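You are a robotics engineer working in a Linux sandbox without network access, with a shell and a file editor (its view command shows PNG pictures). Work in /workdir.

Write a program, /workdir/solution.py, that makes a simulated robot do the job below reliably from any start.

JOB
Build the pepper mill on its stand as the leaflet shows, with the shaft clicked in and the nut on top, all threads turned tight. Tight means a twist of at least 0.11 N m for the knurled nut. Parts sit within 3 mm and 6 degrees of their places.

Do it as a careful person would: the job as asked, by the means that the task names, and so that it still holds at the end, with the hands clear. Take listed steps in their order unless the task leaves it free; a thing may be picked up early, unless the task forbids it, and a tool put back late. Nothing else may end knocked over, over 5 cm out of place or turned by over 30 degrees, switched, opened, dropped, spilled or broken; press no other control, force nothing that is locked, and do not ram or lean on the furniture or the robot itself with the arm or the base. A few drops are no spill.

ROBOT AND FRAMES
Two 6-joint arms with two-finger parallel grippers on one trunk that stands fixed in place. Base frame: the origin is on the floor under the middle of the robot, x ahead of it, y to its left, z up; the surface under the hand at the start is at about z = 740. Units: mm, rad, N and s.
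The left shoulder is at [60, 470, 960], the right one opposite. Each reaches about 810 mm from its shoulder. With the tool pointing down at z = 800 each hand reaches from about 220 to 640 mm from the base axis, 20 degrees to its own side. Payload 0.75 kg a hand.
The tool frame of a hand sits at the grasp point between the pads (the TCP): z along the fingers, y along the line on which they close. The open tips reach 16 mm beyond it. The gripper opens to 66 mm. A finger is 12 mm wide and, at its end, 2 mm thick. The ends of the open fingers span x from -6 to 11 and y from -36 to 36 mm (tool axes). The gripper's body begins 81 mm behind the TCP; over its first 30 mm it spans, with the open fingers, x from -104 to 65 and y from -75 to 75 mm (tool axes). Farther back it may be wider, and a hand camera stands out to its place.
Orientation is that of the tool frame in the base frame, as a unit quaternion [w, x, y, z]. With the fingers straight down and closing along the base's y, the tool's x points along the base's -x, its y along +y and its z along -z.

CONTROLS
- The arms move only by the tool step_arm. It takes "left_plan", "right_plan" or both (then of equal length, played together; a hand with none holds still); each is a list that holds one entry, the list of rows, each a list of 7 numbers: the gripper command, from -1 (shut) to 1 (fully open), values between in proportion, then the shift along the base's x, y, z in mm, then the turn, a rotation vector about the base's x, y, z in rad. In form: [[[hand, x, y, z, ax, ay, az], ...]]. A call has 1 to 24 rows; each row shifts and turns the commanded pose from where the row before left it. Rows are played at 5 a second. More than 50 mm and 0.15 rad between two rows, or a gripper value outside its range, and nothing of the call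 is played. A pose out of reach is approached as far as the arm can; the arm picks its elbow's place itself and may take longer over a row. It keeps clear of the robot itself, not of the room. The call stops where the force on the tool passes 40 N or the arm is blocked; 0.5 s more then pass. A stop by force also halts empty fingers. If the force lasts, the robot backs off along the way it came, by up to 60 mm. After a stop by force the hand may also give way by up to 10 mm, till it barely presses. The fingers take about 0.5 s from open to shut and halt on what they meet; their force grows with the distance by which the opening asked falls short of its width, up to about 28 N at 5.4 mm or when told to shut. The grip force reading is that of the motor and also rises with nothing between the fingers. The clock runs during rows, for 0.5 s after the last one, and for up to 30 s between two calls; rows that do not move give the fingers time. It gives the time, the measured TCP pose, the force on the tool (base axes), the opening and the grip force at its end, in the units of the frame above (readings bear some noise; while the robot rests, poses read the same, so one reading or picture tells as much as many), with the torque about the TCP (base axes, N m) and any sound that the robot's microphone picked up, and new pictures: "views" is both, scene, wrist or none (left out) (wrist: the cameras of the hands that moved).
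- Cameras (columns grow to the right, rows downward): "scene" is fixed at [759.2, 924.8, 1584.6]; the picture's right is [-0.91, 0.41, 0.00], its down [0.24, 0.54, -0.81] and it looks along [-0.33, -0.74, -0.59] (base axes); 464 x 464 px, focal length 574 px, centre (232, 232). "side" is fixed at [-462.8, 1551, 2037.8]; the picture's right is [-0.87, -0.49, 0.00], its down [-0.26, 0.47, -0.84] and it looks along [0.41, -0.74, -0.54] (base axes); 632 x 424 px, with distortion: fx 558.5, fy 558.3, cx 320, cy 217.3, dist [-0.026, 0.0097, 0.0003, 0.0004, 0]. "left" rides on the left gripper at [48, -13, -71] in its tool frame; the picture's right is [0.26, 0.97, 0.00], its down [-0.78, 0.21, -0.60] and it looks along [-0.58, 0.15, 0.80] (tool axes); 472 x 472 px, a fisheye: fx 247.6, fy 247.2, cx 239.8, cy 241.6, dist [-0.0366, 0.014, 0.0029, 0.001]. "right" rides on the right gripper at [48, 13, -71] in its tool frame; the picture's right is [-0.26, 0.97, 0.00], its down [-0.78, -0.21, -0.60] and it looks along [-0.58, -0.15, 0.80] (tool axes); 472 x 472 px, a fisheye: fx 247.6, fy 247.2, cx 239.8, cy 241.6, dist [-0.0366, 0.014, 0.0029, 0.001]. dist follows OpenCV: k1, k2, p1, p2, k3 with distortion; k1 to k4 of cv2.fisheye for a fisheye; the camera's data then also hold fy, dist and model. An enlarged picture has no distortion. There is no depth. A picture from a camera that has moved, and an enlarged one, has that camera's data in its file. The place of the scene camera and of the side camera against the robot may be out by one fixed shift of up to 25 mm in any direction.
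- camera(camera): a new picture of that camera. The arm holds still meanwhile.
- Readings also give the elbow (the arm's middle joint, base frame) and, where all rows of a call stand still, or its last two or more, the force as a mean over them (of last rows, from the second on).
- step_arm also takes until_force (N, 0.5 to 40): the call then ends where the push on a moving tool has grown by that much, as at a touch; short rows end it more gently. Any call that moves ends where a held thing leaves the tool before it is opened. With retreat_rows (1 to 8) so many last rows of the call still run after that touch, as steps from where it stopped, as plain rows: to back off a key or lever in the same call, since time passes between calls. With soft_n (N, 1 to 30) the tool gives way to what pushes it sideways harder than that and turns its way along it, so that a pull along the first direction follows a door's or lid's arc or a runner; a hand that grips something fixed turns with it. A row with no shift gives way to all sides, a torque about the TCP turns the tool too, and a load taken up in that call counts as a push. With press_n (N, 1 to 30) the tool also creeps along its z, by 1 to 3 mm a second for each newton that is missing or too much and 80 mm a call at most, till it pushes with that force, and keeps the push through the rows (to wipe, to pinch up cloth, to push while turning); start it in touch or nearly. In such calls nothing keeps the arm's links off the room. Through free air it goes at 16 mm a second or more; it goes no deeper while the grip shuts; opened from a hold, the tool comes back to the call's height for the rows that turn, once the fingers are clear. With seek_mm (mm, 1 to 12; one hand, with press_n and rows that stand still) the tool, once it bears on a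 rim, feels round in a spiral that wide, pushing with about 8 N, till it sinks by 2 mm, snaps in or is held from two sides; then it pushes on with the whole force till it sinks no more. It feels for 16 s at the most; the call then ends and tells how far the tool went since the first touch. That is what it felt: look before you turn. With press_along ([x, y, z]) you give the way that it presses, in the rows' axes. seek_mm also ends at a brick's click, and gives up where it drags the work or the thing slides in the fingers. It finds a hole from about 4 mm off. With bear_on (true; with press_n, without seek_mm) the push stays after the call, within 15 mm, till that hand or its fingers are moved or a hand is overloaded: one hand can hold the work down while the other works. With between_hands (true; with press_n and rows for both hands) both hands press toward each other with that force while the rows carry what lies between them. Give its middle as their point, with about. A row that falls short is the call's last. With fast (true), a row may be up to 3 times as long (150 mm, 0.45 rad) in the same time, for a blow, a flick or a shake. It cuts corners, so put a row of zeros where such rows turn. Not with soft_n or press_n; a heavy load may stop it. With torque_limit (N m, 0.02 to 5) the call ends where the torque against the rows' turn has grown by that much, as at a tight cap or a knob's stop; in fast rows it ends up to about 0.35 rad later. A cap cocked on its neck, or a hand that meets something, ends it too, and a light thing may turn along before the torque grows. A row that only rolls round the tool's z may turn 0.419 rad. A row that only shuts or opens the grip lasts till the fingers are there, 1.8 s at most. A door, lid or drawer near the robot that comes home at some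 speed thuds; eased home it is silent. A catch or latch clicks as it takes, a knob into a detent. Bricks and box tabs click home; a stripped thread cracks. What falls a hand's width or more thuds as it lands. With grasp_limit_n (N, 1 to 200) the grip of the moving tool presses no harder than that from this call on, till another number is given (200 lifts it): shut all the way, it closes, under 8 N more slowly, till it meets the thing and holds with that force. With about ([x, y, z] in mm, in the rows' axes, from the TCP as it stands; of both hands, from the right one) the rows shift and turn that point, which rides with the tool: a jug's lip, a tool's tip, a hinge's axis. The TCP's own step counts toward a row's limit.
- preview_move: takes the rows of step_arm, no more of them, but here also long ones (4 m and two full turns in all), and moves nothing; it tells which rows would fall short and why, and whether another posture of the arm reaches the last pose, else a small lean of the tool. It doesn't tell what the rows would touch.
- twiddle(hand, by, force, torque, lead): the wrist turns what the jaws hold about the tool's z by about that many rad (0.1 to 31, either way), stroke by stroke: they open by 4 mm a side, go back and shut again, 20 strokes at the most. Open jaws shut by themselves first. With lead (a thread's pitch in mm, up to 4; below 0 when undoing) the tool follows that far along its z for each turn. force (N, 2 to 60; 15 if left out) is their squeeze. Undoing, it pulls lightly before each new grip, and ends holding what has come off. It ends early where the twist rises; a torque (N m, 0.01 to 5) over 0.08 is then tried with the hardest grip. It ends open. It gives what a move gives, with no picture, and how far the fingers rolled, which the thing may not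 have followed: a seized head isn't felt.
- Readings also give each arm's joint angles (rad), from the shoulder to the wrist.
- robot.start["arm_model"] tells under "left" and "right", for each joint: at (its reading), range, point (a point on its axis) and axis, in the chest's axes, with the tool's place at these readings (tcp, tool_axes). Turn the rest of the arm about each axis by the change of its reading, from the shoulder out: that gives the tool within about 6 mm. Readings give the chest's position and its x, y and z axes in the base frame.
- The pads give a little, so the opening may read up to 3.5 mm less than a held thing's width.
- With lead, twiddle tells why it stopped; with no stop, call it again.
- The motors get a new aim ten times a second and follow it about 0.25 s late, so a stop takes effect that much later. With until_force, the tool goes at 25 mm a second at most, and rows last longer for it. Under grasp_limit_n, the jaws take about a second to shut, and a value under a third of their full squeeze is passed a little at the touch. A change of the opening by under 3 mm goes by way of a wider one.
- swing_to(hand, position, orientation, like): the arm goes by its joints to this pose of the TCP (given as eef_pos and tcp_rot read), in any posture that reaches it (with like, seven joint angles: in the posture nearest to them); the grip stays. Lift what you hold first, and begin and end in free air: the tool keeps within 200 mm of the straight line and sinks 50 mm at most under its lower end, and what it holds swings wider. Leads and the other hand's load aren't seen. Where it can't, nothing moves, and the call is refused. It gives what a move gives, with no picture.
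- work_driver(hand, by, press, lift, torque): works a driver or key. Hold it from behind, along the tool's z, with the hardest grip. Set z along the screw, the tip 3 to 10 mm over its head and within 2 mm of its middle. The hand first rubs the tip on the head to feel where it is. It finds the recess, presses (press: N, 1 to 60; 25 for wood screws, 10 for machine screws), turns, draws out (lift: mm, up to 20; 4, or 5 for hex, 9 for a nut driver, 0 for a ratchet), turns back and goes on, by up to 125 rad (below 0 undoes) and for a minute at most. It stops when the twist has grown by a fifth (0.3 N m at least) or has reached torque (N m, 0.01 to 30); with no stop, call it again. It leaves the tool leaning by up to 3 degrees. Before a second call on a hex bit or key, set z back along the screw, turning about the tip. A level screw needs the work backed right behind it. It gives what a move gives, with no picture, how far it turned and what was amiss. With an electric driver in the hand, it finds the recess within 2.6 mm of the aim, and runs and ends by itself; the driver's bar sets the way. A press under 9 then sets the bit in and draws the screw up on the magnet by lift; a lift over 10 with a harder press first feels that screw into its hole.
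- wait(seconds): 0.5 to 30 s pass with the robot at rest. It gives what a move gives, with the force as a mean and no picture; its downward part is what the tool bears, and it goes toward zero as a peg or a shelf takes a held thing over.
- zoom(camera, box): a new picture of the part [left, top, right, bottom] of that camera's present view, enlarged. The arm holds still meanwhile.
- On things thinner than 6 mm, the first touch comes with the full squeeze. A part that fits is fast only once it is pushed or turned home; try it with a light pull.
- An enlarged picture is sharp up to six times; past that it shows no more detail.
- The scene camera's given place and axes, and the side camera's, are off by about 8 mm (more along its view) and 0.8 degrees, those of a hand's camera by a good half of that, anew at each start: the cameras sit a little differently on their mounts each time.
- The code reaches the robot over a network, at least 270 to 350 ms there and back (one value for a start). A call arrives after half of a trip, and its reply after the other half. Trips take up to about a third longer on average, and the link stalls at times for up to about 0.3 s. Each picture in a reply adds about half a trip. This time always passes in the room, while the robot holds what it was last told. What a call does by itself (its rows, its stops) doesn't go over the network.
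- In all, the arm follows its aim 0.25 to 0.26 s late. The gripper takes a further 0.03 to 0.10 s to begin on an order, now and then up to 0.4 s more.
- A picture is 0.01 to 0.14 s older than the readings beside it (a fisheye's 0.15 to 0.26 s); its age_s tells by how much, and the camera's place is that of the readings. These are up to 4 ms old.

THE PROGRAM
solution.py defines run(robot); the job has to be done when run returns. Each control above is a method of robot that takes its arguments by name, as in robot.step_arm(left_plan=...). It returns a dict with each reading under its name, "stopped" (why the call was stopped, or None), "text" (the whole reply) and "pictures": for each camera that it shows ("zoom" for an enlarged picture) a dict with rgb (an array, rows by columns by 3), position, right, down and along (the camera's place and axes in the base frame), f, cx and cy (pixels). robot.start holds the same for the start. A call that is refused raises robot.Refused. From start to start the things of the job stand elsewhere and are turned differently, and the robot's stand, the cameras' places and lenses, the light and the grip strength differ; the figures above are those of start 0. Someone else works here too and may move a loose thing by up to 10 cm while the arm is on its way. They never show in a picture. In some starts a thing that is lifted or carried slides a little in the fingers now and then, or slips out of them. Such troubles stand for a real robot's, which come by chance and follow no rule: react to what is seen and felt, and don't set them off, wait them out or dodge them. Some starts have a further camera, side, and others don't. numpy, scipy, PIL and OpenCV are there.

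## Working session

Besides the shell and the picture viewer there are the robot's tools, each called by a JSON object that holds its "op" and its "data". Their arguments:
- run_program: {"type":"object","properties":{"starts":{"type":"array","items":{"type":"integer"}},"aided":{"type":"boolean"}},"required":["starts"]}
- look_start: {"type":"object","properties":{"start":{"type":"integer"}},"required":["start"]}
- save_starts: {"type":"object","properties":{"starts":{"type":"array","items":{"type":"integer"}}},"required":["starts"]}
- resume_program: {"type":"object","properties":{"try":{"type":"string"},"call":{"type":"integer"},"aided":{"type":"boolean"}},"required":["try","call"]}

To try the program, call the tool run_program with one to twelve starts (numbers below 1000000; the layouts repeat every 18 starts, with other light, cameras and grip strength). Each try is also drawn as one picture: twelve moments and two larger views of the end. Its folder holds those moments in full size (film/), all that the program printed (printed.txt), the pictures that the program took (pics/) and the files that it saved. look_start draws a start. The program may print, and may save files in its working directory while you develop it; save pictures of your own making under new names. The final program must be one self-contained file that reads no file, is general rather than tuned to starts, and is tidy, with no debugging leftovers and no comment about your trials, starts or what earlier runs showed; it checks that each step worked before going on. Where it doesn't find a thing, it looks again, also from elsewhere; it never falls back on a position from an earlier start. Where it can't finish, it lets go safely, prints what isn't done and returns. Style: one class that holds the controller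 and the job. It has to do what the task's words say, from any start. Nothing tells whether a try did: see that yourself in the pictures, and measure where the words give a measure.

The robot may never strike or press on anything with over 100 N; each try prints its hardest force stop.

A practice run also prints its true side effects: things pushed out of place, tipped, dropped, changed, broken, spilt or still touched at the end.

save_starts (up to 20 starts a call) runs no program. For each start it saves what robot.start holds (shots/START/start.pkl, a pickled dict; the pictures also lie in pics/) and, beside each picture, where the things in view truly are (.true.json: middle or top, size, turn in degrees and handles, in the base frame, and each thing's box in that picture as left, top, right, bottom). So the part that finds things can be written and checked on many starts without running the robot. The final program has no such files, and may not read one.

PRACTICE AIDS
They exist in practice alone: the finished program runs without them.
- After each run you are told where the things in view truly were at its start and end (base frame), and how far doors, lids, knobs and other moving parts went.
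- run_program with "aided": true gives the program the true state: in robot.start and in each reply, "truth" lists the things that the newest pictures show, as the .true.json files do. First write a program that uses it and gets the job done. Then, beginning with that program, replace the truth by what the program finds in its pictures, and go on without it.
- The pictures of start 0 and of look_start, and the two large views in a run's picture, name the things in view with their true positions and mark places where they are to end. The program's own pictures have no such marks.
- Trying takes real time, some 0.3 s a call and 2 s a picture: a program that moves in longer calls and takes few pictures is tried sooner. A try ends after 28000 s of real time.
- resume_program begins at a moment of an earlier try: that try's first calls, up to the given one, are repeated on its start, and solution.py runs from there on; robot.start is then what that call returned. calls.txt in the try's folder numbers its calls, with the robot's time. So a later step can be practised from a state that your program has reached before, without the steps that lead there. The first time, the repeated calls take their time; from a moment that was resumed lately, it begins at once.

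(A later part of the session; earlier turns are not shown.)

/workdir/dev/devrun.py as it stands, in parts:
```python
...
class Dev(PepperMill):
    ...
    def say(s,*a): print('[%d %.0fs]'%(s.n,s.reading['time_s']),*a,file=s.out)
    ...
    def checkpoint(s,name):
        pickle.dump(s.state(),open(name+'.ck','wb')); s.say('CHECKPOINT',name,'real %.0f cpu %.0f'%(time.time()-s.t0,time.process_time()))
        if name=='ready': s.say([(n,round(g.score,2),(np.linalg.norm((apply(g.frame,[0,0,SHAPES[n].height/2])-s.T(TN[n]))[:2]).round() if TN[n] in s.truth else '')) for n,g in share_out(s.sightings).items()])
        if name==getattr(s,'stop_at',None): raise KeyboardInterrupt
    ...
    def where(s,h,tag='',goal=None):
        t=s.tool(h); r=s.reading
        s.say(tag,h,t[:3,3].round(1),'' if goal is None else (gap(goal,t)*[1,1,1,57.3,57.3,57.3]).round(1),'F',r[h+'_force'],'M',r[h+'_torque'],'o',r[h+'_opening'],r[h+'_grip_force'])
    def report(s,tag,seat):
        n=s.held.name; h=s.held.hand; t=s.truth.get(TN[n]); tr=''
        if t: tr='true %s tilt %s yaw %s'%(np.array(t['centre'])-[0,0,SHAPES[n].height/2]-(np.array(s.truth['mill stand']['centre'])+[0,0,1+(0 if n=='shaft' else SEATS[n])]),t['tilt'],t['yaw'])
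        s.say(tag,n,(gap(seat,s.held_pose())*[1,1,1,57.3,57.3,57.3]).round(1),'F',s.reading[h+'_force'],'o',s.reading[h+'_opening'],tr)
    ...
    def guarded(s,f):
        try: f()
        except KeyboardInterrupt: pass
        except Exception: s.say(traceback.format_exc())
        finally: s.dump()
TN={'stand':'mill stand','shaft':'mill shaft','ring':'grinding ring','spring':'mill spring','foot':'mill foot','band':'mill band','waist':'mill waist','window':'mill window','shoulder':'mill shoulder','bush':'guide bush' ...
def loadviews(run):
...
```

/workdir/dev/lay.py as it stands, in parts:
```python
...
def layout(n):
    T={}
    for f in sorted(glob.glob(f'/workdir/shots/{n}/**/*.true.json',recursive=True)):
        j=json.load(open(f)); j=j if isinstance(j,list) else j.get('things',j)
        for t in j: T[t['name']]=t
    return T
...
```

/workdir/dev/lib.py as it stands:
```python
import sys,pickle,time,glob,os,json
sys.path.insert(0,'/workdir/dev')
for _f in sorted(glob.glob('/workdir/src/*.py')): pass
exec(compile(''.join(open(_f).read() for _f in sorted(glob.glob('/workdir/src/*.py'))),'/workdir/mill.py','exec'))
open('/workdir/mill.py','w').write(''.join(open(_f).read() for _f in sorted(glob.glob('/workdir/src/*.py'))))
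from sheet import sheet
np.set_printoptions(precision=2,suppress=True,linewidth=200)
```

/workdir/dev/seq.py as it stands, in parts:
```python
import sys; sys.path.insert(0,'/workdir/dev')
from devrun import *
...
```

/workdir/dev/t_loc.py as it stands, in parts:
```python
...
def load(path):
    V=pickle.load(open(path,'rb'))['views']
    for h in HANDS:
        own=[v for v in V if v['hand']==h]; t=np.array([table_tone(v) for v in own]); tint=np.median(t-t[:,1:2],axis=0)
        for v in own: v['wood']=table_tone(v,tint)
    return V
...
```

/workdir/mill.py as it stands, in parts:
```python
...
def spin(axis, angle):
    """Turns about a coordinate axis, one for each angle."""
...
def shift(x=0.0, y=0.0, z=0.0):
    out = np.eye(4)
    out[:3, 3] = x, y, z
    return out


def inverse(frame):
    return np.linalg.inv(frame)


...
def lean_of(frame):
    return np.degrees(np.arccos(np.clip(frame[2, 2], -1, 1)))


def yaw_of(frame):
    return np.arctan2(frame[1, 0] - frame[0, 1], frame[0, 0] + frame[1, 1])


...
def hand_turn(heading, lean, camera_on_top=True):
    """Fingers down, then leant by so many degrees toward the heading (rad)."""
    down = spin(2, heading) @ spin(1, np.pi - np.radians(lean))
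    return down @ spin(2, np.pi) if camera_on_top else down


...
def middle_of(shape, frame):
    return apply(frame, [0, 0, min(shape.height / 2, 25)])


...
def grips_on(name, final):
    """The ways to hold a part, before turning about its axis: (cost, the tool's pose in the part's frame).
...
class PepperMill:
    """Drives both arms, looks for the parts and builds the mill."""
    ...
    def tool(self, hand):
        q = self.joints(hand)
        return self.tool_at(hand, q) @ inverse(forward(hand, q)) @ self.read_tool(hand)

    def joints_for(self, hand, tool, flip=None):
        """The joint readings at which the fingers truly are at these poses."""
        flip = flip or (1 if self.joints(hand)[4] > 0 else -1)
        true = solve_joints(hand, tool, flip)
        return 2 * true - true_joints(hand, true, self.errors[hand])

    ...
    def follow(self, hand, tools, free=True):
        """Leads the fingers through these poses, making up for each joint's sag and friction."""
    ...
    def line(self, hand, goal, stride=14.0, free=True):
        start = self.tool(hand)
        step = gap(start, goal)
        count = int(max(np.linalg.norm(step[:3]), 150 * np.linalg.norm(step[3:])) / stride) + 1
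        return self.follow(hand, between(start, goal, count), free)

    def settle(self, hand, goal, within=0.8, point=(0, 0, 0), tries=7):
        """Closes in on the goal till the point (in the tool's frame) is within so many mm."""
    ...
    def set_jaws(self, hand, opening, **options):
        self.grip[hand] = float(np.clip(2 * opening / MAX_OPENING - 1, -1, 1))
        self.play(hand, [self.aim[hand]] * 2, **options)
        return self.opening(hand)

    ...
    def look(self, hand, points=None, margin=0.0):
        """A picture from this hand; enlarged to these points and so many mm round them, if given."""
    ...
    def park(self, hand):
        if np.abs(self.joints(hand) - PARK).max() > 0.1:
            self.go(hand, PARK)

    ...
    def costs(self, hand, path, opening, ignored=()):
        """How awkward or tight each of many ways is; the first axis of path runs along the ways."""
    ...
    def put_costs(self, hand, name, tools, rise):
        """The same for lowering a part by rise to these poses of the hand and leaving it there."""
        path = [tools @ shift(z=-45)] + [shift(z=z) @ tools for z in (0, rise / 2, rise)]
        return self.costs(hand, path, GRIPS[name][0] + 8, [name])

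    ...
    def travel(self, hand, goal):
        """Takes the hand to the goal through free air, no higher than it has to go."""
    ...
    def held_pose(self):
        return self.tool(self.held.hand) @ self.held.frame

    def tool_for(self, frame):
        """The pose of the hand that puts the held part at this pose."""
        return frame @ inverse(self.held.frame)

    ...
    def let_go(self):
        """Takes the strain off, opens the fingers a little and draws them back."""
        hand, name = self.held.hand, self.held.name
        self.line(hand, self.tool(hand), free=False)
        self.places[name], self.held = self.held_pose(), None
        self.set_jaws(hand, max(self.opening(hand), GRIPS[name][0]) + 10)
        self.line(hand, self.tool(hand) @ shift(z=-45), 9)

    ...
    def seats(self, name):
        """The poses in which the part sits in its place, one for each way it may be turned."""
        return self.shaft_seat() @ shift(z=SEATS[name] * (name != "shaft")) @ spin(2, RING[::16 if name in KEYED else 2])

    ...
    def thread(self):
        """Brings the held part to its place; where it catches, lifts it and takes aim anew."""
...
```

```bash
cd /workdir; ls runs/021_start16 | head -60; dev/lg 021_start16 | tail -32; tail -5 runs/021_start16/calls.txt | cut -c1-300; cat start0/pics/000_scene.true.json 2>/dev/null | head -5; ls shots | head -30
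```

```text
calls.txt
film
film.png
held_band.ck
held_bush.ck
held_foot.ck
held_head.ck
held_nut.ck
held_plate.ck
held_ring.ck
held_shaft.ck
held_shoulder.ck
held_spring.ck
held_waist.ck
held_window.ck
log.txt
pics
printed.txt
put_band.ck
put_bush.ck
put_foot.ck
put_head.ck
put_plate.ck
put_ring.ck
put_shaft.ck
put_shoulder.ck
put_spring.ck
put_waist.ck
put_window.ck
ready.ck
solution.py
views.pkl
[519 855s] lower 10 plate [0.1 -0.2 9.8 -0.3 0.1 0.] F [2.9, 2.5, 3.8] o 12.2 true [0. 0. 10.] tilt 1 yaw 2.0
[520 857s] lower 0 plate [-0. 1.7 -0.7 0.5 0.5 -0.5] F [5.8, 4.7, 10.1] o 12.2 true [0. 2. 0.] tilt 1 yaw 2.0
[521 859s] press plate [0.4 1.8 -0.9 0.7 0.4 -0.6] F [4.3, 2.5, 10.6] o 12.2 true [1. 2. 0.] tilt 1 yaw 2.0
[522 861s] press plate [0.4 2.2 -1. 1. 0.4 -0.7] F [-2.1, -4.1, 13.5] o 12.2 true [1. 2. 0.] tilt 1 yaw 1.0
[523 864s] press plate [0.1 4. -1.4 1.7 0.1 -0.7] F [2.3, -2.8, 17.9] o 12.6 true [1. 3. 0.] tilt 1 yaw 1.0
[525 866s] step_arm ['heard: snap']
[532 876s] seat plate e[2.4 -0.5 1.1] lean 0.3/0 yaw -0.5 score 0.33 [0.4 0.2 0.6 0. 0.2 0.3] right v [138, 139]
[532 876s] CHECKPOINT put_plate real 1678 cpu 110
[539 886s] inspect head e[3.4 -0.5 0.5] lean 0.6/0 score 0.96 0.29 left v [140, 141]
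[539 886s] plan head 1.862938356326865 left [4.08 4.08 22.7] lean 40 True
[543 893s] grasp head e[3.7 -0.4 1.] lean 0.3/0 score 0.30 [0. 0. 0.5 0.1 0.8 -0.] left v [142]
[546 898s] at grip left [333.4 233.5 763.8] [0. 0.2 0.1 -0.2 0. -0.2] F [-8.3, 4.9, 4.8] M [0.02, 0.27, -0.02] o 66.1 0.0
[547 900s] shut left [334.6 232.8 763.3] [1.1 -0.4 -0.4 -0.3 -0.2 -0.3] F [-8.4, 4.1, 5.2] M [-0.21, -0.22, 0.09] o 54.6 33.2
[549 902s] in hand head e[4.3 -0.2 0.9] lean 0.4/0 score 0.29 [-0.5 0.9 -0.1 -0.4 0.1 -0.3] left v [143]
[549 902s] CHECKPOINT held_head real 1702 cpu 112
[554 909s] sight score 0.25 [-1.7 -0.7 -1.4 -0. -0. 0.] left v [144, 145]
[555 909s] in hand head e[0.6 -1.1 1.] lean 0.6/1 score 0.28 [0.1 0.1 -0.3 -0.5 0.6 -0.4] left v [146]
[562 920s] above head [-0.1 0.4 60.2 0.1 -0.1 -0.1] F [0.8, -0.1, -4.7] o 54.2 true [0. 0. 59.] tilt 1 yaw -47.0
[563 923s] lower 38 head [-1.1 1.2 38.5 -0. 0. 0.4] F [3.2, -1.7, 5.3] o 54.2 true [-1. 1. 37.] tilt 1 yaw -46.0
[564 926s] lower 23 head [-0.7 0.9 23.6 -0.1 0.1 0.5] F [2.5, -2.2, 4.1] o 54.2 true [-1. 0. 22.] tilt 1 yaw -46.0
[565 927s] lower 10 head [-0.2 0.6 12.1 -0.1 -0.1 0.5] F [2.9, -1.9, 4.7] o 54.2 true [0. 0. 10.] tilt 1 yaw -46.0
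[566 930s] lower 0 head [0.4 -0.8 1.1 -0.6 -0.3 0.4] F [2.2, -1.7, 6.6] o 54.2 true [0. 0. 0.] tilt 0 yaw -47.0
[574 940s] seat head e[2.4 -0.9 -0.2] lean 1.0/0 score 0.24 [1.3 0.2 0.7 -1.2 -0.4 0.6] left v [147, 148]
[574 940s] CHECKPOINT put_head real 1759 cpu 113
[581 951s] inspect nut e[-0.1 -0.1 1.5] lean 0.1/0 score 1.08 0.29 right v [149, 150]
[581 951s] plan nut 3.434498387005207 right [4.15 -4.15 18.92] lean 42 True
[585 958s] grasp nut e[0.8 -1.1 0.3] lean 0.2/0 score 0.25 [0.9 -1. -1.2 -0.2 0. 0.] right v [151]
[587 962s] at grip right [442.3 -249. 770.3] [-0.2 -0.7 1. -0.1 -0. -0.3] F [-5.9, -1.9, 5.5] M [0.07, 0.22, 0.12] o 37.4 0.2
[588 963s] shut right [442.5 -248.5 770.] [0. -0.2 0.7 0. -0.1 -0.5] F [-6.4, -2.1, 4.9] M [-0.08, 0.03, 0.09] o 20.6 32.9
[590 965s] in hand nut e[1.4 -1.6 1.] lean 0.9/0 score 0.26 [0.3 -0. -0.7 0.2 -0.3 0.2] right v [152]
[590 965s] CHECKPOINT held_nut real 1785 cpu 115
[590 965s] real 1785 cpu 115 mem 461
586 960.4 s step_arm
587 961.9 s step_arm
588 963.4 s step_arm
589 965.2 s step_arm
590 965.6 s zoom
0
1
10
1004
101
11
12
123456
13
14
15
16
17
18
19
2
202
3
333
37
4
5
5005
56
6
7
77777
8
9
999999
```

```bash
cd /workdir; dev/lg 021_start8 'TROUBLE|CHECKPOINT|window|STOPPED|thud|REFUSED|Traceback|Error' | head -120
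```

```text
[85 112s] CHECKPOINT ready real 246 cpu 59
[114 182s] CHECKPOINT held_shaft real 339 cpu 63
[131 208s] CHECKPOINT put_shaft real 387 cpu 64
[147 230s] CHECKPOINT held_ring real 427 cpu 66
[168 265s] CHECKPOINT put_ring real 504 cpu 67
[183 288s] CHECKPOINT held_spring real 544 cpu 69
[212 334s] CHECKPOINT put_spring real 626 cpu 70
[230 362s] CHECKPOINT held_foot real 666 cpu 72
[253 403s] CHECKPOINT put_foot real 747 cpu 73
[278 443s] TROUBLE the band is not in the fingers
[319 508s] CHECKPOINT held_band real 921 cpu 81
[348 549s] CHECKPOINT put_band real 1017 cpu 82
[366 578s] CHECKPOINT held_waist real 1072 cpu 85
[396 630s] CHECKPOINT put_waist real 1191 cpu 86
[401 637s] inspect window e[3. 2.6 -1.5] lean 0.0/0 score 1.04 0.25 left v [97, 98]
[401 637s] plan window 3.475408641623491 left [-3.36 -5.03 19.58] lean 46 True
[406 645s] grasp window e[5.3 2.2 -2.1] lean 0.3/0 score 0.28 [2.4 -0.4 -0.6 0.1 -0.3 0.] left v [99]
[413 655s] in hand window e[5.8 2.5 -2.4] lean 0.5/0 score 0.20 [0.1 1.9 -0.9 0.1 -0.2 0.1] left v [100]
[413 655s] CHECKPOINT held_window real 1227 cpu 89
[419 662s] in hand window e[2. -0.3 -1.] lean 3.9/4 score 0.22 [0.8 -0.1 -1.4 -0.1 4. -0.1] left v [103]
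[425 670s] above window [0.2 0.6 113.8 0.3 0.1 -0.1] F [-6.5, 17.7, -3.4] o 49.9 true [1. 1. 116.5] tilt 2 yaw 72.0
[426 674s] lower 20 window [0.9 -0.4 18.6 0.1 -0.1 -0.3] F [-1.4, 4.9, 1.7] o 49.9 true [1. 0. 21.5] tilt 2 yaw 71.0
[429 678s] lower 8 window [0.3 -1. 5. 0.2 0.2 0.1] F [0.9, -2.8, 4.5] o 49.9 true [0. -1. 8.5] tilt 2 yaw 72.0
[430 680s] lower 0 window [0.8 -2.4 -3.3 -0.1 -0.1 -0.3] F [1.7, -6.4, 5.6] o 49.9 true [1. -2. 0.5] tilt 1 yaw 71.0
[439 692s] seat window e[1.7 0.4 0.3] lean 4.6/0 score 0.14 [0.9 -0.5 -0.1 4.1 -2.2 1.8] left v [104, 105]
[446 704s] grasp window e[4.7 0.3 -1.8] lean 3.9/0 score 0.16 [2.9 -0.3 -2.1 -0.6 0.2 -0.] right v [106]
[453 718s] lower 20 window [7.7 2.7 9.4 -3.5 -2.9 88.1] F [17.3, -5.1, -5.2] o 51.2 true [4. 2. 11.5] tilt 1 yaw -12.0
[456 728s] lower 8 window [26.4 -8.6 24.2 1.8 -2.9 80.6] F [12.1, -10.4, -5.3] o 51.2 true [23. -10. 26.5] tilt 5 yaw -19.0
[457 729s] stirred window [31.2 -4.2 31. 1.7 -4.2 81.] F [11.6, -12.6, -3.7] o 51.2 true [27. -6. 33.5] tilt 6 yaw -19.0
[458 730s] stirred window [35.6 -1.2 37.3 4.7 -5.1 78.4] F [3.5, -5.4, -3.8] o 51.2 true [32. -3. 39.5] tilt 8 yaw -21.0
[459 732s] stirred window [39.6 3.3 43.8 4.5 -6.5 78.8] F [4.7, -7.4, -4.4] o 51.2 true [36. 1. 46.5] tilt 9 yaw -20.0
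[469 748s] seat window e[-1.3 -4.3 -4.2] lean 1.5/12 score 0.12 [6.5 0.1 -1.6 1.4 -0.7 1.1] right v [107, 108]
[469 748s] CHECKPOINT put_window real 1451 cpu 91
[487 774s] CHECKPOINT held_shoulder real 1486 cpu 94
[619 985s] TROUBLE the shoulder is nowhere to be found
[694 1100s] TROUBLE the shoulder is nowhere to be found
[770 1214s] TROUBLE the shoulder is nowhere to be found
[846 1325s] TROUBLE the shoulder is nowhere to be found
[917 1427s] TROUBLE the shoulder is nowhere to be found
[986 1533s] TROUBLE the shoulder is nowhere to be found
[1062 1644s] TROUBLE the shoulder is nowhere to be found
[1062 1644s] Traceback (most recent call last):
 raise RuntimeError("the %s is not in its place (%s)" % (name, problem or "it does not sit right"))
RuntimeError: the shoulder is not in its place (the shoulder is nowhere to be found)
```

```bash
cd /workdir; cat dev/lay.py; cat dev/t_relay.py | head -40; python3 - <<'E'
import json,glob
print(glob.glob('shots/0/*'), glob.glob('shots/0/pics/*')[:12])
E
```

```text
import json,glob,sys,numpy as np
def layout(n):
    T={}
    for f in sorted(glob.glob(f'/workdir/shots/{n}/**/*.true.json',recursive=True)):
        j=json.load(open(f)); j=j if isinstance(j,list) else j.get('things',j)
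        for t in j: T[t['name']]=t
    return T
if __name__=='__main__':
  for n in range(18):
    T=layout(n); c=T['mill stand']['centre']
    d=[np.hypot(c[0]-60,c[1]-s*470) for s in(1,-1)]
    print(n,'stand',c[:2],'d L/R %.0f %.0f'%tuple(d),'|',' '.join('%s(%d,%d%s)'%(k.split()[-1][:4],*t['centre'][:2],'' if t['tilt']<2 else ',t%d'%t['tilt']) for k,t in T.items() if 'tilt' in t and k.split()[-1] in('shaft','ring','spring','foot','band','waist','window','shoulder','bush','plate','head','nut')))
from devrun import *
# offline planning test from old checkpoints
class R: pass
for st in sys.argv[1:]:
    S=pickle.load(open(f'runs/013_start{st}/ready.ck','rb')); d=PepperMill.__new__(PepperMill); d.__dict__.update(S); d.table_level=TABLE; d.built=[]; d.held=None; d.tried=[]
    T=S['truth']
    for n in d.places:
        if n not in('shaft','stand'): d.places[n]=shift(*middle_of(SHAPES[n],d.places[n])[:2],T[TN[n]]['centre'][2]-SHAPES[n].height/2+(4 if 5<T[TN[n]]['tilt']<100 else 0))@(shift(z=SHAPES[n].height)@spin(0,np.pi) if T[TN[n]]['tilt']>150 else np.eye(4))
    if T['mill spring']['tilt']>80: V=[v for v in pickle.load(open('runs/014_start11/log.pkl','rb'))['views'] if 'fit' in v and v['fit'][0]=='spring']; F=d.places['spring']=measure('spring',V[0]['fit'][1],V); print(F.round(2)[:3]); d.table_level=TABLE+2.5*at_rest(SHAPES['spring'],F)
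    for n in SEATS:
        t=time.process_time(); on=d.grips_for(n,d.seats(n),d.rise(n)+10,True); t1=time.process_time(); p=d.plan_pick(n,d.places[n],*on); t2=time.process_time()
        o='%s %s %.1f %s lean %.0f %s'%(st,n,p.cost,p.hand,180-lean_of(p.grip),apply(p.grip,PAD_MIDDLE).round(1))
        if not np.isfinite(p.cost):
            try:
                p,tg=d.plan_relay(n,d.places[n],on); o+=' RELAY %.1f %s lean %.0f -> %s then %.1f (%d spots) %.0fs'%(p.cost,p.hand,180-lean_of(p.grip),tg[0][:3,2:].T.round(1).tolist(),d.plan_pick(n,tg[0],*on).cost,len(d.free_spots(n,d.places[n])),time.process_time()-t2)
            except RuntimeError as e: o+=' '+str(e)
        if 'RELAY' in o or 'no grip' in o or p.cost>9 or (st,n)==('11','spring'): print(o,flush=True)
        d.places[n]=d.seats(n)[0]; d.built.append(n)
['shots/0/start.pkl', 'shots/0/pics'] ['shots/0/pics/000_scene.png', 'shots/0/pics/000_left.json', 'shots/0/pics/000_left.png', 'shots/0/pics/000_side.true.json', 'shots/0/pics/000_scene.json', 'shots/0/pics/000_scene.true.json', 'shots/0/pics/000_right.true.json', 'shots/0/pics/000_right.png', 'shots/0/pics/000_left.true.json', 'shots/0/pics/000_side.json', 'shots/0/pics/000_right.json', 'shots/0/pics/000_side.png']
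```

```bash
cd /workdir; cat > dev/t_nut.py <<'E'
from devrun import *
from lay import layout
S=pickle.load(open('runs/021_start16/held_nut.ck','rb')); d=PepperMill.__new__(PepperMill); d.__dict__.update(S)
d.errors={h:np.zeros(17) for h in HANDS}; d.ground.levels[:]=TABLE; d.ground.boards=[]
old=d.places['stand'].copy()
for n in range(18):
    c=layout(n)['mill stand']['centre']
    for k in list(d.places): d.places[k]=shift(*(np.r_[c[:2],740]-old[:3,3]))@S['places'][k] if 0 else d.places[k]
    mv=shift(*(np.r_[c[:2],740]-d.places['stand'][:3,3])); d.places={k:mv@v for k,v in d.places.items()}
    seat=d.seats('nut')[0]; o='%2d %s '%(n,c[:2])
    for h in HANDS:
        res=[]
        for lean in (0,12,24,34,42,54,62,70,-24,-42):
            g=shift(z=12)@hand_turn(0,lean)@shift(-2.5,0,10.5-16.5)
            t=np.radians(np.arange(0,720,5)); tools=seat@spin(2,-t)@g
            cost=d.costs(h,[tools,shift(z=12)@tools],30,['nut']); q=d.joints_for(h,tools,1)
            ok=(cost<9)[:-1]&(np.abs(np.diff(q,axis=0)).max(1)<0.25)
            best=max((len(list(v)) for k,v in itertools.groupby(ok) if k),default=0)
            res.append(best*5)
        o+=h[0]+str(res)+' '
    print(o)
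E
python3 dev/t_nut.py
```

```text
 0 [557.0, -150.0] l[0, 0, 0, 0, 0, 0, 0, 0, 0, 0] r[0, 0, 0, 0, 0, 0, 60, 70, 0, 0] 
 1 [379.0, -143.0] l[0, 0, 0, 0, 0, 0, 35, 40, 0, 0] r[340, 0, 0, 0, 0, 0, 100, 105, 0, 0] 
 2 [520.0, -49.0] l[0, 0, 0, 0, 0, 0, 35, 40, 0, 0] r[0, 0, 0, 0, 0, 0, 50, 60, 0, 0] 
 3 [510.0, 46.0] l[0, 0, 0, 0, 0, 0, 50, 60, 0, 0] r[0, 0, 0, 0, 0, 0, 35, 45, 0, 0] 
 4 [505.0, 27.0] l[0, 0, 0, 0, 0, 0, 50, 55, 0, 0] r[0, 0, 0, 0, 0, 0, 40, 50, 0, 0] 
 5 [552.0, 4.0] l[0, 0, 0, 0, 0, 0, 35, 45, 0, 0] r[0, 0, 0, 0, 0, 0, 35, 45, 0, 0] 
 6 [582.0, -17.0] l[0, 0, 0, 0, 0, 0, 25, 30, 0, 0] r[0, 0, 0, 0, 0, 0, 35, 40, 0, 0] 
 7 [448.0, 75.0] l[85, 0, 0, 0, 0, 0, 75, 80, 0, 0] r[0, 0, 0, 0, 0, 0, 40, 45, 0, 0] 
 8 [359.0, -121.0] l[0, 0, 0, 0, 0, 0, 35, 50, 0, 0] r[340, 0, 0, 0, 0, 0, 95, 100, 0, 0] 
 9 [356.0, -65.0] l[0, 0, 0, 0, 0, 0, 55, 60, 0, 0] r[340, 0, 0, 0, 0, 0, 90, 95, 0, 0] 
10 [363.0, 36.0] l[340, 0, 0, 0, 0, 0, 80, 85, 0, 0] r[0, 0, 0, 0, 0, 0, 60, 65, 0, 0] 
11 [439.0, 19.0] l[0, 0, 0, 0, 0, 0, 65, 65, 0, 0] r[0, 0, 0, 0, 0, 0, 50, 55, 0, 0] 
12 [553.0, 77.0] l[0, 0, 0, 0, 0, 0, 45, 55, 0, 0] r[0, 0, 0, 0, 0, 0, 20, 25, 0, 0] 
13 [581.0, -103.0] l[0, 0, 0, 0, 0, 0, 0, 10, 0, 0] r[0, 0, 0, 0, 0, 0, 50, 55, 0, 0] 
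14 [371.0, 41.0] l[340, 0, 0, 0, 0, 0, 80, 85, 0, 0] r[0, 0, 0, 0, 0, 0, 60, 65, 0, 0] 
15 [464.0, 58.0] l[0, 0, 0, 0, 0, 0, 65, 70, 0, 0] r[0, 0, 0, 0, 0, 0, 40, 50, 0, 0] 
16 [368.0, 14.0] l[340, 0, 0, 0, 0, 0, 75, 80, 0, 0] r[0, 0, 0, 0, 0, 0, 65, 75, 0, 0] 
17 [471.0, 14.0] l[0, 0, 0, 0, 0, 0, 55, 60, 0, 0] r[0, 0, 0, 0, 0, 0, 50, 55, 0, 0] 
```

```bash
cd /workdir; cat > dev/t_nut.py <<'E'
from devrun import *
from lay import layout
S=pickle.load(open('runs/021_start16/held_nut.ck','rb')); d=PepperMill.__new__(PepperMill); d.__dict__.update(S)
d.errors={h:np.zeros(17) for h in HANDS}; d.ground.levels[:]=TABLE; d.ground.boards=[]
W=grips_on('nut',True)
for n in range(18):
    c=layout(n)['mill stand']['centre']
    mv=shift(*(np.r_[c[:2],740]-d.places['stand'][:3,3])); d.places={k:mv@v for k,v in d.places.items()}
    seat=d.seats('nut')[0]; o='%2d %s '%(n,c[:2])
    for h in HANDS:
        res={}
        for c0,g in W:
            lean=round(180-lean_of(g))*(1 if g[2,0]>=0 else -1)
            if lean not in (0,12,24,34,42,54,62,70,80,-24,-42): continue
            t=np.radians(np.arange(0,720,5)); tools=seat@spin(2,-t)@g
            cost=d.costs(h,[tools,shift(z=12)@tools],30,['nut']); q=d.joints_for(h,tools,1)
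            ok=(cost<14)[:-1]&(np.abs(np.diff(q,axis=0)).max(1)<0.25)
            best=max((len(list(v)) for k,v in itertools.groupby(ok) if k),default=0)
            res[lean]=max(res.get(lean,0),best*5)
        o+=h[0]+str(list(res.values()))+' '
    print(o)
print(list(res))
E
python3 dev/t_nut.py
```

```text
 0 [557.0, -150.0] l[0, 0, 0, 0, 0, 0, 0, 0, 0, 0, 0] r[150, 135, 0, 40, 60, 70, 70, 70, 70, 70, 75] 
 1 [379.0, -143.0] l[60, 0, 0, 0, 0, 0, 25, 40, 40, 40, 40] r[120, 340, 340, 345, 350, 135, 120, 110, 105, 105, 105] 
 2 [520.0, -49.0] l[55, 0, 0, 0, 0, 0, 30, 40, 40, 40, 45] r[125, 80, 0, 0, 35, 50, 60, 55, 65, 60, 65] 
 3 [510.0, 46.0] l[130, 85, 0, 0, 40, 50, 65, 60, 65, 60, 70] r[70, 0, 0, 0, 0, 5, 30, 40, 40, 45, 45] 
 4 [505.0, 27.0] l[120, 70, 0, 0, 30, 50, 60, 55, 60, 55, 65] r[90, 0, 0, 0, 0, 25, 40, 45, 45, 50, 50] 
 5 [552.0, 4.0] l[75, 0, 0, 0, 0, 15, 35, 40, 45, 45, 45] r[70, 0, 0, 0, 0, 10, 35, 40, 45, 45, 45] 
 6 [582.0, -17.0] l[15, 0, 0, 0, 0, 0, 10, 30, 30, 40, 35] r[65, 0, 0, 0, 0, 0, 30, 40, 40, 40, 45] 
 7 [448.0, 75.0] l[180, 180, 340, 85, 90, 85, 85, 80, 80, 80, 85] r[85, 0, 0, 0, 0, 25, 40, 45, 50, 45, 50] 
 8 [359.0, -121.0] l[90, 0, 0, 0, 0, 25, 45, 45, 50, 50, 50] r[125, 340, 340, 340, 350, 135, 120, 110, 105, 100, 105] 
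 9 [356.0, -65.0] l[130, 100, 0, 0, 45, 60, 65, 60, 65, 60, 70] r[110, 270, 340, 345, 130, 115, 110, 100, 95, 95, 100] 
10 [363.0, 36.0] l[200, 220, 340, 120, 105, 100, 95, 90, 85, 85, 95] r[150, 135, 0, 40, 65, 70, 70, 70, 70, 65, 75] 
11 [439.0, 19.0] l[150, 130, 0, 35, 65, 70, 75, 65, 70, 65, 75] r[130, 85, 0, 0, 40, 55, 60, 60, 65, 55, 65] 
12 [553.0, 77.0] l[115, 65, 0, 0, 30, 45, 60, 55, 60, 55, 65] r[0, 0, 0, 0, 0, 0, 0, 20, 25, 30, 30] 
13 [581.0, -103.0] l[0, 0, 0, 0, 0, 0, 0, 0, 5, 15, 10] r[115, 50, 0, 0, 20, 45, 55, 50, 60, 55, 65] 
14 [371.0, 41.0] l[205, 220, 340, 120, 105, 100, 100, 90, 85, 85, 95] r[145, 120, 0, 20, 60, 65, 70, 65, 70, 65, 75] 
15 [464.0, 58.0] l[160, 150, 0, 55, 70, 75, 75, 75, 75, 70, 80] r[90, 0, 0, 0, 0, 25, 40, 45, 45, 50, 50] 
16 [368.0, 14.0] l[180, 190, 340, 90, 90, 90, 85, 85, 85, 80, 85] r[165, 155, 0, 65, 75, 75, 80, 75, 75, 75, 80] 
17 [471.0, 14.0] l[130, 95, 0, 0, 45, 55, 65, 60, 65, 60, 70] r[115, 50, 0, 0, 25, 45, 55, 50, 60, 55, 65] 
[-42, -24, 0, 12, 24, 34, 42, 54, 62, 70, 80]
```

```bash
cd /workdir; sed -i 's/if lean not in (0,12,24,34,42,54,62,70,80,-24,-42): continue/if lean not in (0,-12,-24,-34,-42,-46,-54,-62,-70): continue/' dev/t_nut.py; python3 dev/t_nut.py
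```

```text
 0 [557.0, -150.0] l[0, 0, 0, 0, 0, 0, 0, 0, 0] r[70, 70, 70, 70, 150, 145, 135, 75, 0] 
 1 [379.0, -143.0] l[40, 35, 40, 70, 60, 0, 0, 0, 0] r[105, 105, 110, 115, 120, 280, 340, 340, 340] 
 2 [520.0, -49.0] l[45, 35, 40, 70, 55, 0, 0, 0, 0] r[60, 65, 55, 130, 125, 115, 80, 0, 0] 
 3 [510.0, 46.0] l[60, 65, 60, 130, 130, 115, 85, 0, 0] r[45, 40, 40, 80, 70, 0, 0, 0, 0] 
 4 [505.0, 27.0] l[55, 60, 55, 125, 120, 110, 70, 0, 0] r[50, 45, 45, 95, 90, 55, 0, 0, 0] 
 5 [552.0, 4.0] l[45, 45, 40, 85, 75, 25, 0, 0, 0] r[45, 40, 40, 80, 70, 0, 0, 0, 0] 
 6 [582.0, -17.0] l[40, 30, 65, 45, 15, 0, 0, 0, 0] r[40, 40, 40, 75, 65, 0, 0, 0, 0] 
 7 [448.0, 75.0] l[80, 80, 80, 85, 180, 180, 180, 190, 340] r[45, 45, 45, 95, 85, 50, 0, 0, 0] 
 8 [359.0, -121.0] l[50, 45, 45, 95, 90, 65, 0, 0, 0] r[100, 105, 110, 115, 125, 280, 340, 340, 340] 
 9 [356.0, -65.0] l[60, 65, 60, 135, 130, 120, 100, 0, 0] r[95, 100, 100, 105, 110, 240, 270, 340, 340] 
10 [363.0, 36.0] l[85, 85, 90, 95, 200, 210, 220, 265, 340] r[65, 70, 70, 75, 150, 150, 135, 80, 0] 
11 [439.0, 19.0] l[65, 70, 65, 75, 150, 145, 130, 80, 0] r[60, 65, 60, 130, 130, 115, 85, 0, 0] 
12 [553.0, 77.0] l[55, 60, 55, 125, 115, 105, 65, 0, 0] r[25, 20, 45, 0, 0, 0, 0, 0, 0] 
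13 [581.0, -103.0] l[10, 0, 0, 0, 0, 0, 0, 0, 0] r[55, 55, 55, 115, 115, 100, 50, 0, 0] 
14 [371.0, 41.0] l[85, 90, 90, 95, 205, 205, 220, 265, 340] r[65, 70, 65, 75, 145, 140, 120, 30, 0] 
15 [464.0, 58.0] l[70, 75, 70, 75, 160, 160, 150, 120, 0] r[50, 45, 45, 100, 90, 60, 0, 0, 0] 
16 [368.0, 14.0] l[80, 85, 85, 85, 180, 190, 190, 200, 340] r[75, 75, 75, 80, 165, 165, 155, 135, 0] 
17 [471.0, 14.0] l[60, 65, 60, 135, 130, 125, 95, 0, 0] r[55, 60, 50, 120, 115, 100, 50, 0, 0] 
[-70, -62, -54, -46, -42, -34, -24, -12, 0]
```

```bash
cd /workdir; cat > solution.py <<'E'
import sys; sys.path.insert(0,'/workdir/dev')
from devrun import *
def run(robot):
    d=Dev(robot,'/workdir/runs/021_start16/held_nut.ck'); d.stop_at=None
    def rep(tag,h):
        t=d.truth['knurled nut']; r=d.reading
        d.say(tag,t['centre'],t['tilt'],t['yaw'],'shaft',[d.truth['mill shaft'][k] for k in('centre','tilt','yaw')] if 'mill shaft' in d.truth else '','head',d.truth['mill head']['centre'],'tool',d.tool(h)[:3,3].round(1),'F',r[h+'_force'],'M',r[h+'_torque'],r[h+'_opening'],r[h+'_grip_force'])
    def job():
        h=d.held.hand
        S=d.seats('nut'); c=d.put_costs(h,'nut',d.tool_for(S),20); d.say(c.round(1))
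        ok=np.isfinite(c)&(c<12); k=max(range(32),key=lambda k:next(j for j in range(33) if j==32 or not ok[(k-j)%32])); n=next(j for j in range(33) if not ok[(k-j)%32]); d.say(k,n)
        d.best_target=lambda *a:k
        seat=d.thread(); del d.best_target
        d.say(d.truth['knurled nut']); rep('above',h)
        d.checkpoint('above')
        for z in (11,9,7,5):
            d.line(h,d.tool_for(shift(z=z)@seat),1.5,False); d.report('low %d'%z,seat); rep('',h)
        d.checkpoint('touch')
        for j in range(1,n):
            a=np.linspace(j-1,j,4)[1:]*2*np.pi/32
            d.follow(h,d.tool_for(shift(z=6)@seat@spin(2,-a)),False); d.report('turn',seat); rep('',h)
        d.checkpoint('turned')
        for z in (12,15,18,11):
            d.line(h,d.tool_for(shift(z=z)@seat@spin(2,-a[-1])),1.5,False); d.report('pull %d'%z,seat); rep('',h)
        d.look(h,middle_of(SHAPES['nut'],d.held_pose()),25)
    d.guarded(job)
E
```

```text
(no output)
```

{"op": "resume_program", "data": {"try": "021_start16", "call": 590, "aided": true}}

```text
start 16: the program ran to its end; ended at 1006 s after 24 calls; force stops 0; side effects: pm nut is still touched; picture: runs/022_start16/film.png
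truly, at the start (base frame, mm): mill stand middle [368.0, 14.0, 751.0], turned 3.0 degrees; grinding ring middle [327.0, -141.0, 747.0], turned 155.0 degrees; mill spring middle [401.0, -143.0, 751.0], turned -105.0 degrees; mill foot middle [580.0, 216.0, 760.0], turned 16.0 degrees; mill band middle [597.0, 61.0, 749.0], turned -145.0 degrees; mill waist middle [593.0, -75.0, 765.0], turned 115.0 degrees; mill window middle [488.0, 400.0, 764.0], turned 28.0 degrees; mill shoulder middle [444.0, 251.0, 765.0], turned 67.0 degrees; guide bush middle [572.0, -522.0, 748.0], turned 6.0 degrees; drive plate middle [513.0, -296.0, 753.0], turned -134.0 degrees; mill head middle [324.0, 233.0, 763.0], turned -109.0 degrees; mill shaft middle [316.0, -482.0, 860.0], turned -160.0 degrees; knurled nut middle [439.0, -242.0, 759.0], turned 24.0 degrees; mill body board middle [455.0, 260.0, 745.0], turned -90.0 degrees; mill works board middle [396.0, -374.0, 751.0], turned -103.0 degrees
truly, at the end (base frame, mm): mill stand middle [368.0, 15.0, 751.0], turned 3.0 degrees; grinding ring middle [368.0, 14.0, 783.0], turned 109.0 degrees; mill spring middle [367.0, 14.0, 801.0], turned 32.0 degrees; mill foot middle [369.0, 14.0, 796.0], turned -127.0 degrees; mill band middle [369.0, 14.0, 821.0], turned 158.0 degrees; mill waist middle [370.0, 15.0, 851.0], turned 160.0 degrees; mill window middle [369.0, 15.0, 885.0], turned -1.0 degrees; mill shoulder middle [369.0, 14.0, 910.0], turned 179.0 degrees; guide bush middle [368.0, 14.0, 925.0], turned 40.0 degrees; drive plate middle [368.0, 13.0, 939.0], turned 0.0 degrees; mill head middle [368.0, 14.0, 947.0], turned -50.0 degrees; mill shaft middle [368.0, 13.0, 872.0], turned 90.0 degrees; knurled nut middle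 [368.0, 13.0, 984.0], turned -114.0 degrees; mill body board middle [455.0, 260.0, 745.0], turned -90.0 degrees; pepper mill leaflet middle [765.0, -47.0, 873.0], turned -86.0 degrees
```

```bash
cd /workdir; W=260 dev/lg 022_start16; ls runs/022_start16/pics
```

```text
[590 966s] [2.3 inf 2.3 2. 1.9 1.9 1.9 2.2 9.2 inf inf inf inf inf inf inf inf inf inf inf inf inf inf inf inf inf 5.9 2.2 2. 1.9 1.9 2.]
[590 966s] 0 7
[596 975s] sight score 0.25 [1.6 0.2 1.1 -0. -0. -0.1] right v [0, 1]
[597 975s] in hand nut e[2.5 -1.4 0.2] lean 0.7/0 score 0.28 [-0.5 -0.1 0.9 0.1 0.2 0.1] right v [2]
[599 980s] above nut [-0.2 -0.3 14.2 0.1 0. 0.1] F [1.5, 1.2, 4.0] o 20.6 true [1. 0. 14.] tilt 1 yaw -46.0
[599 980s] {'name': 'knurled nut', 'centre': [369.0, 15.0, 984.0], 'size': [22.0, 22.0, 18.0], 'yaw': -46.0, 'tilt': 1, 'foot_top_z': [975.0, 993.0]}
[599 980s] above [369.0, 15.0, 984.0] 1 -46.0 shaft [[368.0, 15.0, 862.0], 0, 93.0] head [368.0, 15.0, 938.0] tool [366.6 8.6 995.3] F [1.5, 1.2, 4.0] M [-0.16, 0.15, -0.12] 20.6 32.7
[599 980s] CHECKPOINT above real 20 cpu 1
[600 981s] low 11 nut [-0.7 -0.2 9.5 -0.1 -0.1 0.1] F [-0.3, -0.6, 3.6] o 20.6 true [1. 0. 10.] tilt 1 yaw -45.0
[600 981s] [369.0, 15.0, 980.0] 1 -45.0 shaft [[368.0, 15.0, 862.0], 0, 93.0] head [368.0, 15.0, 938.0] tool [366.2 8.8 990.6] F [-0.3, -0.6, 3.6] M [-0.3, 0.11, -0.12] 20.6 32.5
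[601 982s] low 9 nut [-0.3 -0.1 8.1 -0.2 0.2 0.1] F [-5.0, -8.6, -0.9] o 20.6 true [1. 0. 8.] tilt 1 yaw -45.0
[601 982s] [369.0, 15.0, 978.0] 1 -45.0 shaft [[368.0, 15.0, 862.0], 0, 93.0] head [368.0, 15.0, 938.0] tool [366.6 9. 989.2] F [-5.0, -8.6, -0.9] M [-0.1, -0.04, -0.05] 20.6 33.2
[602 984s] step_arm ['heard: pop']
[602 984s] low 7 nut [0.8 -0.1 8.4 0. -0. 0.] F [2.9, 5.0, 4.3] o 20.6 true [2. 0. 8.] tilt 1 yaw -46.0
[602 984s] [370.0, 15.0, 978.0] 1 -46.0 shaft [[369.0, 15.0, 862.0], 0, 93.0] head [369.0, 16.0, 938.0] tool [367.7 8.9 989.4] F [2.9, 5.0, 4.3] M [-0.23, 0.16, -0.12] 20.6 33.0
[603 985s] low 5 nut [-0. 0.7 4.5 -0.2 -0. 0.] F [0.2, 0.4, 4.7] o 20.6 true [1. 0. 4.] tilt 0 yaw -46.0
[603 985s] [369.0, 15.0, 974.0] 0 -46.0 shaft [[369.0, 15.0, 862.0], 0, 92.0] head [369.0, 16.0, 938.0] tool [366.8 9.8 985.6] F [0.2, 0.4, 4.7] M [-0.23, 0.24, -0.15] 20.6 32.7
[603 985s] CHECKPOINT touch real 35 cpu 2
[604 987s] turn nut [-0.8 -0.1 4. -0.1 0.1 -11.1] F [-4.0, -10.9, -2.5] o 20.6 true [1. 0. 4.] tilt 0 yaw -57.0
[604 987s] [369.0, 15.0, 974.0] 0 -57.0 shaft [[369.0, 15.0, 862.0], 0, 91.0] head [368.0, 16.0, 937.0] tool [365.3 9.8 985.1] F [-4.0, -10.9, -2.5] M [0.29, 0.09, 0.12] 20.6 33.5
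[605 989s] turn nut [-0.5 -0. 4.1 -0. 0.2 -22.3] F [-4.1, -11.9, -2.5] o 20.6 true [1. -1. 4.] tilt 0 yaw -68.0
[605 989s] [369.0, 14.0, 974.0] 0 -68.0 shaft [[369.0, 15.0, 862.0], 0, 91.0] head [369.0, 15.0, 937.0] tool [364.9 10.8 985.1] F [-4.1, -11.9, -2.5] M [0.19, 0.04, 0.17] 20.6 32.5
[606 991s] turn nut [-0.6 0.5 4. -0.1 0.1 -33.7] F [-4.3, -12.3, -3.4] o 20.6 true [1. 0. 4.] tilt 0 yaw -80.0
[606 991s] [369.0, 15.0, 974.0] 0 -80.0 shaft [[369.0, 15.0, 862.0], 0, 91.0] head [369.0, 16.0, 937.0] tool [364.5 12.5 985.1] F [-4.3, -12.3, -3.4] M [0.21, 0.02, 0.16] 20.6 32.8
[607 992s] turn nut [-0.9 0.6 4. -0. -0.1 -44.7] F [-3.8, -15.0, -2.3] o 20.6 true [1. 0. 4.] tilt 0 yaw -91.0
[607 992s] [369.0, 15.0, 974.0] 0 -91.0 shaft [[369.0, 15.0, 862.0], 0, 91.0] head [368.0, 15.0, 937.0] tool [363.9 13.8 985.] F [-3.8, -15.0, -2.3] M [0.13, 0.08, 0.16] 20.6 33.3
[608 994s] turn nut [-0.6 0.6 4.3 -0.1 0. -56.2] F [-4.1, -16.2, -3.6] o 20.6 true [0. -1. 4.] tilt 0 yaw -102.0
[608 994s] [368.0, 14.0, 974.0] 0 -102.0 shaft [[369.0, 14.0, 862.0], 0, 91.0] head [368.0, 15.0, 937.0] tool [364.3 15. 985.4] F [-4.1, -16.2, -3.6] M [0.23, -0.14, 0.2] 20.6 32.7
[609 996s] turn nut [-0.7 0.3 4.5 0.1 0.1 -67.4] F [-5.1, -18.9, -4.4] o 20.6 true [0. -1. 4.] tilt 0 yaw -113.0
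[609 996s] [368.0, 14.0, 974.0] 0 -113.0 shaft [[368.0, 14.0, 862.0], 0, 91.0] head [368.0, 15.0, 938.0] tool [364.4 15.8 985.6] F [-5.1, -18.9, -4.4] M [0.21, -0.12, 0.23] 20.6 32.3
[609 996s] CHECKPOINT turned real 84 cpu 2
[610 998s] pull 12 nut [-0.9 1.1 4.4 -0.3 0.3 -67.6] F [-5.3, -16.8, -8.0] o 20.6 true [0. -1. 4.] tilt 0 yaw -114.0
[610 998s] [368.0, 14.0, 974.0] 0 -114.0 shaft [[368.0, 14.0, 862.0], 0, 91.0] head [368.0, 15.0, 937.0] tool [364.3 16.7 985.5] F [-5.3, -16.8, -8.0] M [0.3, -0.29, 0.2] 20.6 32.5
[611 1001s] pull 15 nut [-0.9 1.1 7.9 -0.2 0.3 -67.5] F [4.6, 14.8, -4.1] o 20.6 true [0. -1. 8.] tilt 0 yaw -113.0
[611 1001s] [368.0, 14.0, 978.0] 0 -113.0 shaft [[368.0, 14.0, 866.0], 0, 91.0] head [368.0, 15.0, 941.0] tool [364.4 16.7 989.] F [4.6, 14.8, -4.1] M [0.12, -0.12, 0.08] 20.6 33.2
[612 1004s] pull 18 nut [-1.9 0.7 17.3 -0.2 0.6 -67.7] F [-6.4, -21.1, -8.6] o 20.6 true [-1. -1. 17.] tilt 0 yaw -114.0
[612 1004s] [367.0, 14.0, 987.0] 0 -114.0 shaft [[367.0, 14.0, 875.0], 0, 90.0] head [367.0, 14.0, 950.0] tool [363.4 16.2 998.5] F [-6.4, -21.1, -8.6] M [0.23, -0.03, 0.22] 20.6 33.0
[613 1006s] pull 11 nut [-0.8 0.1 14.2 0. 0.2 -67.5] F [4.1, 18.4, 2.1] o 20.6 true [0. -2. 14.] tilt 0 yaw -114.0
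[613 1006s] [368.0, 13.0, 984.0] 0 -114.0 shaft [[368.0, 13.0, 872.0], 0, 90.0] head [368.0, 14.0, 947.0] tool [364.4 15.7 995.3] F [4.1, 18.4, 2.1] M [-0.25, 0.08, -0.21] 20.6 33.1
[614 1006s] real 124 cpu 2 mem 156
644_zoom.json
644_zoom.png
648_zoom.json
648_zoom.png
650_zoom.json
650_zoom.png
651_zoom.json
651_zoom.png
669_zoom.json
669_zoom.png
```

```bash
cd /workdir; cat > dev/nutx.py <<'E'
from devrun import *
def rep(d,tag,h):
    t=d.truth['knurled nut']; r=d.reading
    d.say(tag,t['centre'],t['tilt'],t['yaw'],'sh',[d.truth['mill shaft'][k] for k in('centre','tilt','yaw')],'st',d.truth['mill stand']['yaw'],'tool',d.tool(h)[:3,3].round(1),'%.1f'%np.degrees(yaw_of(d.tool(h)@inverse(d.ng))),'F',r[h+'_force'],'M',r[h+'_torque'],r[h+'_opening'],r[h+'_grip_force'])
def nut_grip(lean):
    return shift(z=4)@hand_turn(0,lean)@shift(-3.6+4*np.clip(lean/35,-1,1),0,-16.3)
def plan(d,h,lean,limit=12):
    seat=d.seats('nut')[0]; g=nut_grip(lean); t=-np.radians(np.arange(0,720,6)); tools=seat@spin(2,t)@g
    cost=d.costs(h,[tools,shift(z=12)@tools],32,['nut']); q=d.joints_for(h,tools,1)
    ok=(cost<limit)[:-1]&(np.abs(np.diff(q,axis=0)).max(1)<0.3)
    run=max((list(v) for k,v in itertools.groupby(range(len(ok)),lambda k:ok[k]) if k),key=len)
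    d.say('plan',h,lean,len(run),cost[run].round(1)); d.ng=g
    return tools[run]
E
cat > solution.py <<'E'
import sys; sys.path.insert(0,'/workdir/dev')
from nutx import *
def run(robot):
    d=Dev(robot,'/workdir/runs/022_start16/turned.ck'); d.stop_at=None
    play=d.play
    def job():
        h=d.held.hand; d.ng=inverse(d.held.frame)
        d.let_go(); rep(d,'let go',h)
        d.park(h); h='left'
        T=plan(d,h,-42,9)
        z=4.0
        d.travel(h,shift(z=z+30)@T[0]); d.set_jaws(h,32)
        d.look(h,middle_of(SHAPES['nut'],d.places['nut']),25)
        d.line(h,shift(z=z+2)@T[0],7)
        d.checkpoint('near')
        for k in range(14):
            d.settle(h,shift(z=z)@T[0],0.8,tries=3); rep(d,'at',h)
            d.set_jaws(h,0); rep(d,'shut',h)
            d.play=lambda hh,a:play(hh,a,torque_limit=0.15)
            st=d.follow(h,shift(z=z)@T[1:],False); del d.play
            rep(d,'turned %s'%st,h)
            z=d.tool(h)[2,3]-T[0][2,3]
            j=np.linalg.norm(T[:,:3,:3]-d.tool(h)[:3,:3],axis=(1,2)).argmin()
            d.set_jaws(h,32); rep(d,'open',h)
            d.checkpoint('s%d'%k)
            if j>0: d.follow(h,shift(z=z)@T[:j][::-1])
        d.look(h,middle_of(SHAPES['nut'],d.places['nut']),25)
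    d.guarded(job)
E
```

```text
(no output)
```

{"op": "resume_program", "data": {"try": "022_start16", "call": 19, "aided": true}}

```text
start 16: the program ran to its end; ended at 354 s after 112 calls; force stops 2, the hardest at 47 N; side effects: none; picture: runs/023_start16/film.png
truly, at the start (base frame, mm): mill stand middle [368.0, 14.0, 751.0], turned 3.0 degrees; grinding ring middle [327.0, -141.0, 747.0], turned 155.0 degrees; mill spring middle [401.0, -143.0, 751.0], turned -105.0 degrees; mill foot middle [580.0, 216.0, 760.0], turned 16.0 degrees; mill band middle [597.0, 61.0, 749.0], turned -145.0 degrees; mill waist middle [593.0, -75.0, 765.0], turned 115.0 degrees; mill window middle [488.0, 400.0, 764.0], turned 28.0 degrees; mill shoulder middle [444.0, 251.0, 765.0], turned 67.0 degrees; guide bush middle [572.0, -522.0, 748.0], turned 6.0 degrees; drive plate middle [513.0, -296.0, 753.0], turned -134.0 degrees; mill head middle [324.0, 233.0, 763.0], turned -109.0 degrees; mill shaft middle [316.0, -482.0, 860.0], turned -160.0 degrees; knurled nut middle [439.0, -242.0, 759.0], turned 24.0 degrees; mill body board middle [455.0, 260.0, 745.0], turned -90.0 degrees; mill works board middle [396.0, -374.0, 751.0], turned -103.0 degrees
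truly, at the end (base frame, mm): mill stand middle [368.0, 14.0, 751.0], turned 3.0 degrees; grinding ring middle [327.0, -141.0, 747.0], turned 155.0 degrees; mill spring middle [401.0, -143.0, 751.0], turned -105.0 degrees; mill foot middle [580.0, 216.0, 760.0], turned 16.0 degrees; mill band middle [597.0, 61.0, 749.0], turned -145.0 degrees; mill waist middle [593.0, -75.0, 765.0], turned 115.0 degrees; mill window middle [488.0, 400.0, 764.0], turned 28.0 degrees; mill shoulder middle [444.0, 251.0, 765.0], turned 67.0 degrees; guide bush middle [572.0, -522.0, 748.0], turned 6.0 degrees; drive plate middle [513.0, -296.0, 753.0], turned -134.0 degrees; mill head middle [324.0, 233.0, 763.0], turned -109.0 degrees; mill shaft middle [316.0, -482.0, 860.0], turned -160.0 degrees; knurled nut middle [439.0, -242.0, 759.0], turned 24.0 degrees; mill body board middle [455.0, 260.0, 745.0], turned -90.0 degrees; mill works board middle [396.0, -374.0, 751.0], turned -103.0 degrees; pepper mill leaflet middle [765.0, -47.0, 873.0], turned -86.0 degrees
```

```bash
cd /workdir; head -3 runs/022_start16/calls.txt; tail -8 runs/022_start16/calls.txt; dev/lg 023_start16 'STOPPED' | head; cat solution.py | head -8
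```

```text
1 1.0 s step_arm
2 2.7 s swing_to
3 4.4 s swing_to
607 992.4 s step_arm
608 994.2 s step_arm
609 996.0 s step_arm
610 998.4 s step_arm
611 1001.0 s step_arm
612 1003.5 s step_arm
613 1005.7 s step_arm
614 1006.0 s zoom
[610 29s] STOPPED step_arm stopped in row 14 (right hand): the force on the tool passed its limit at 47 N (the readings are from after the stop); the commanded pose is now the measured one
[612 32s] STOPPED step_arm stopped in row 6 (right hand): the force on the tool passed its limit at 40 N (the readings are from after the stop); the commanded pose is now the measured one
import sys; sys.path.insert(0,'/workdir/dev')
from nutx import *
def run(robot):
    d=Dev(robot,'/workdir/runs/022_start16/turned.ck'); d.stop_at=None
    play=d.play
    def job():
        h=d.held.hand; d.ng=inverse(d.held.frame)
        d.let_go(); rep(d,'let go',h)
```

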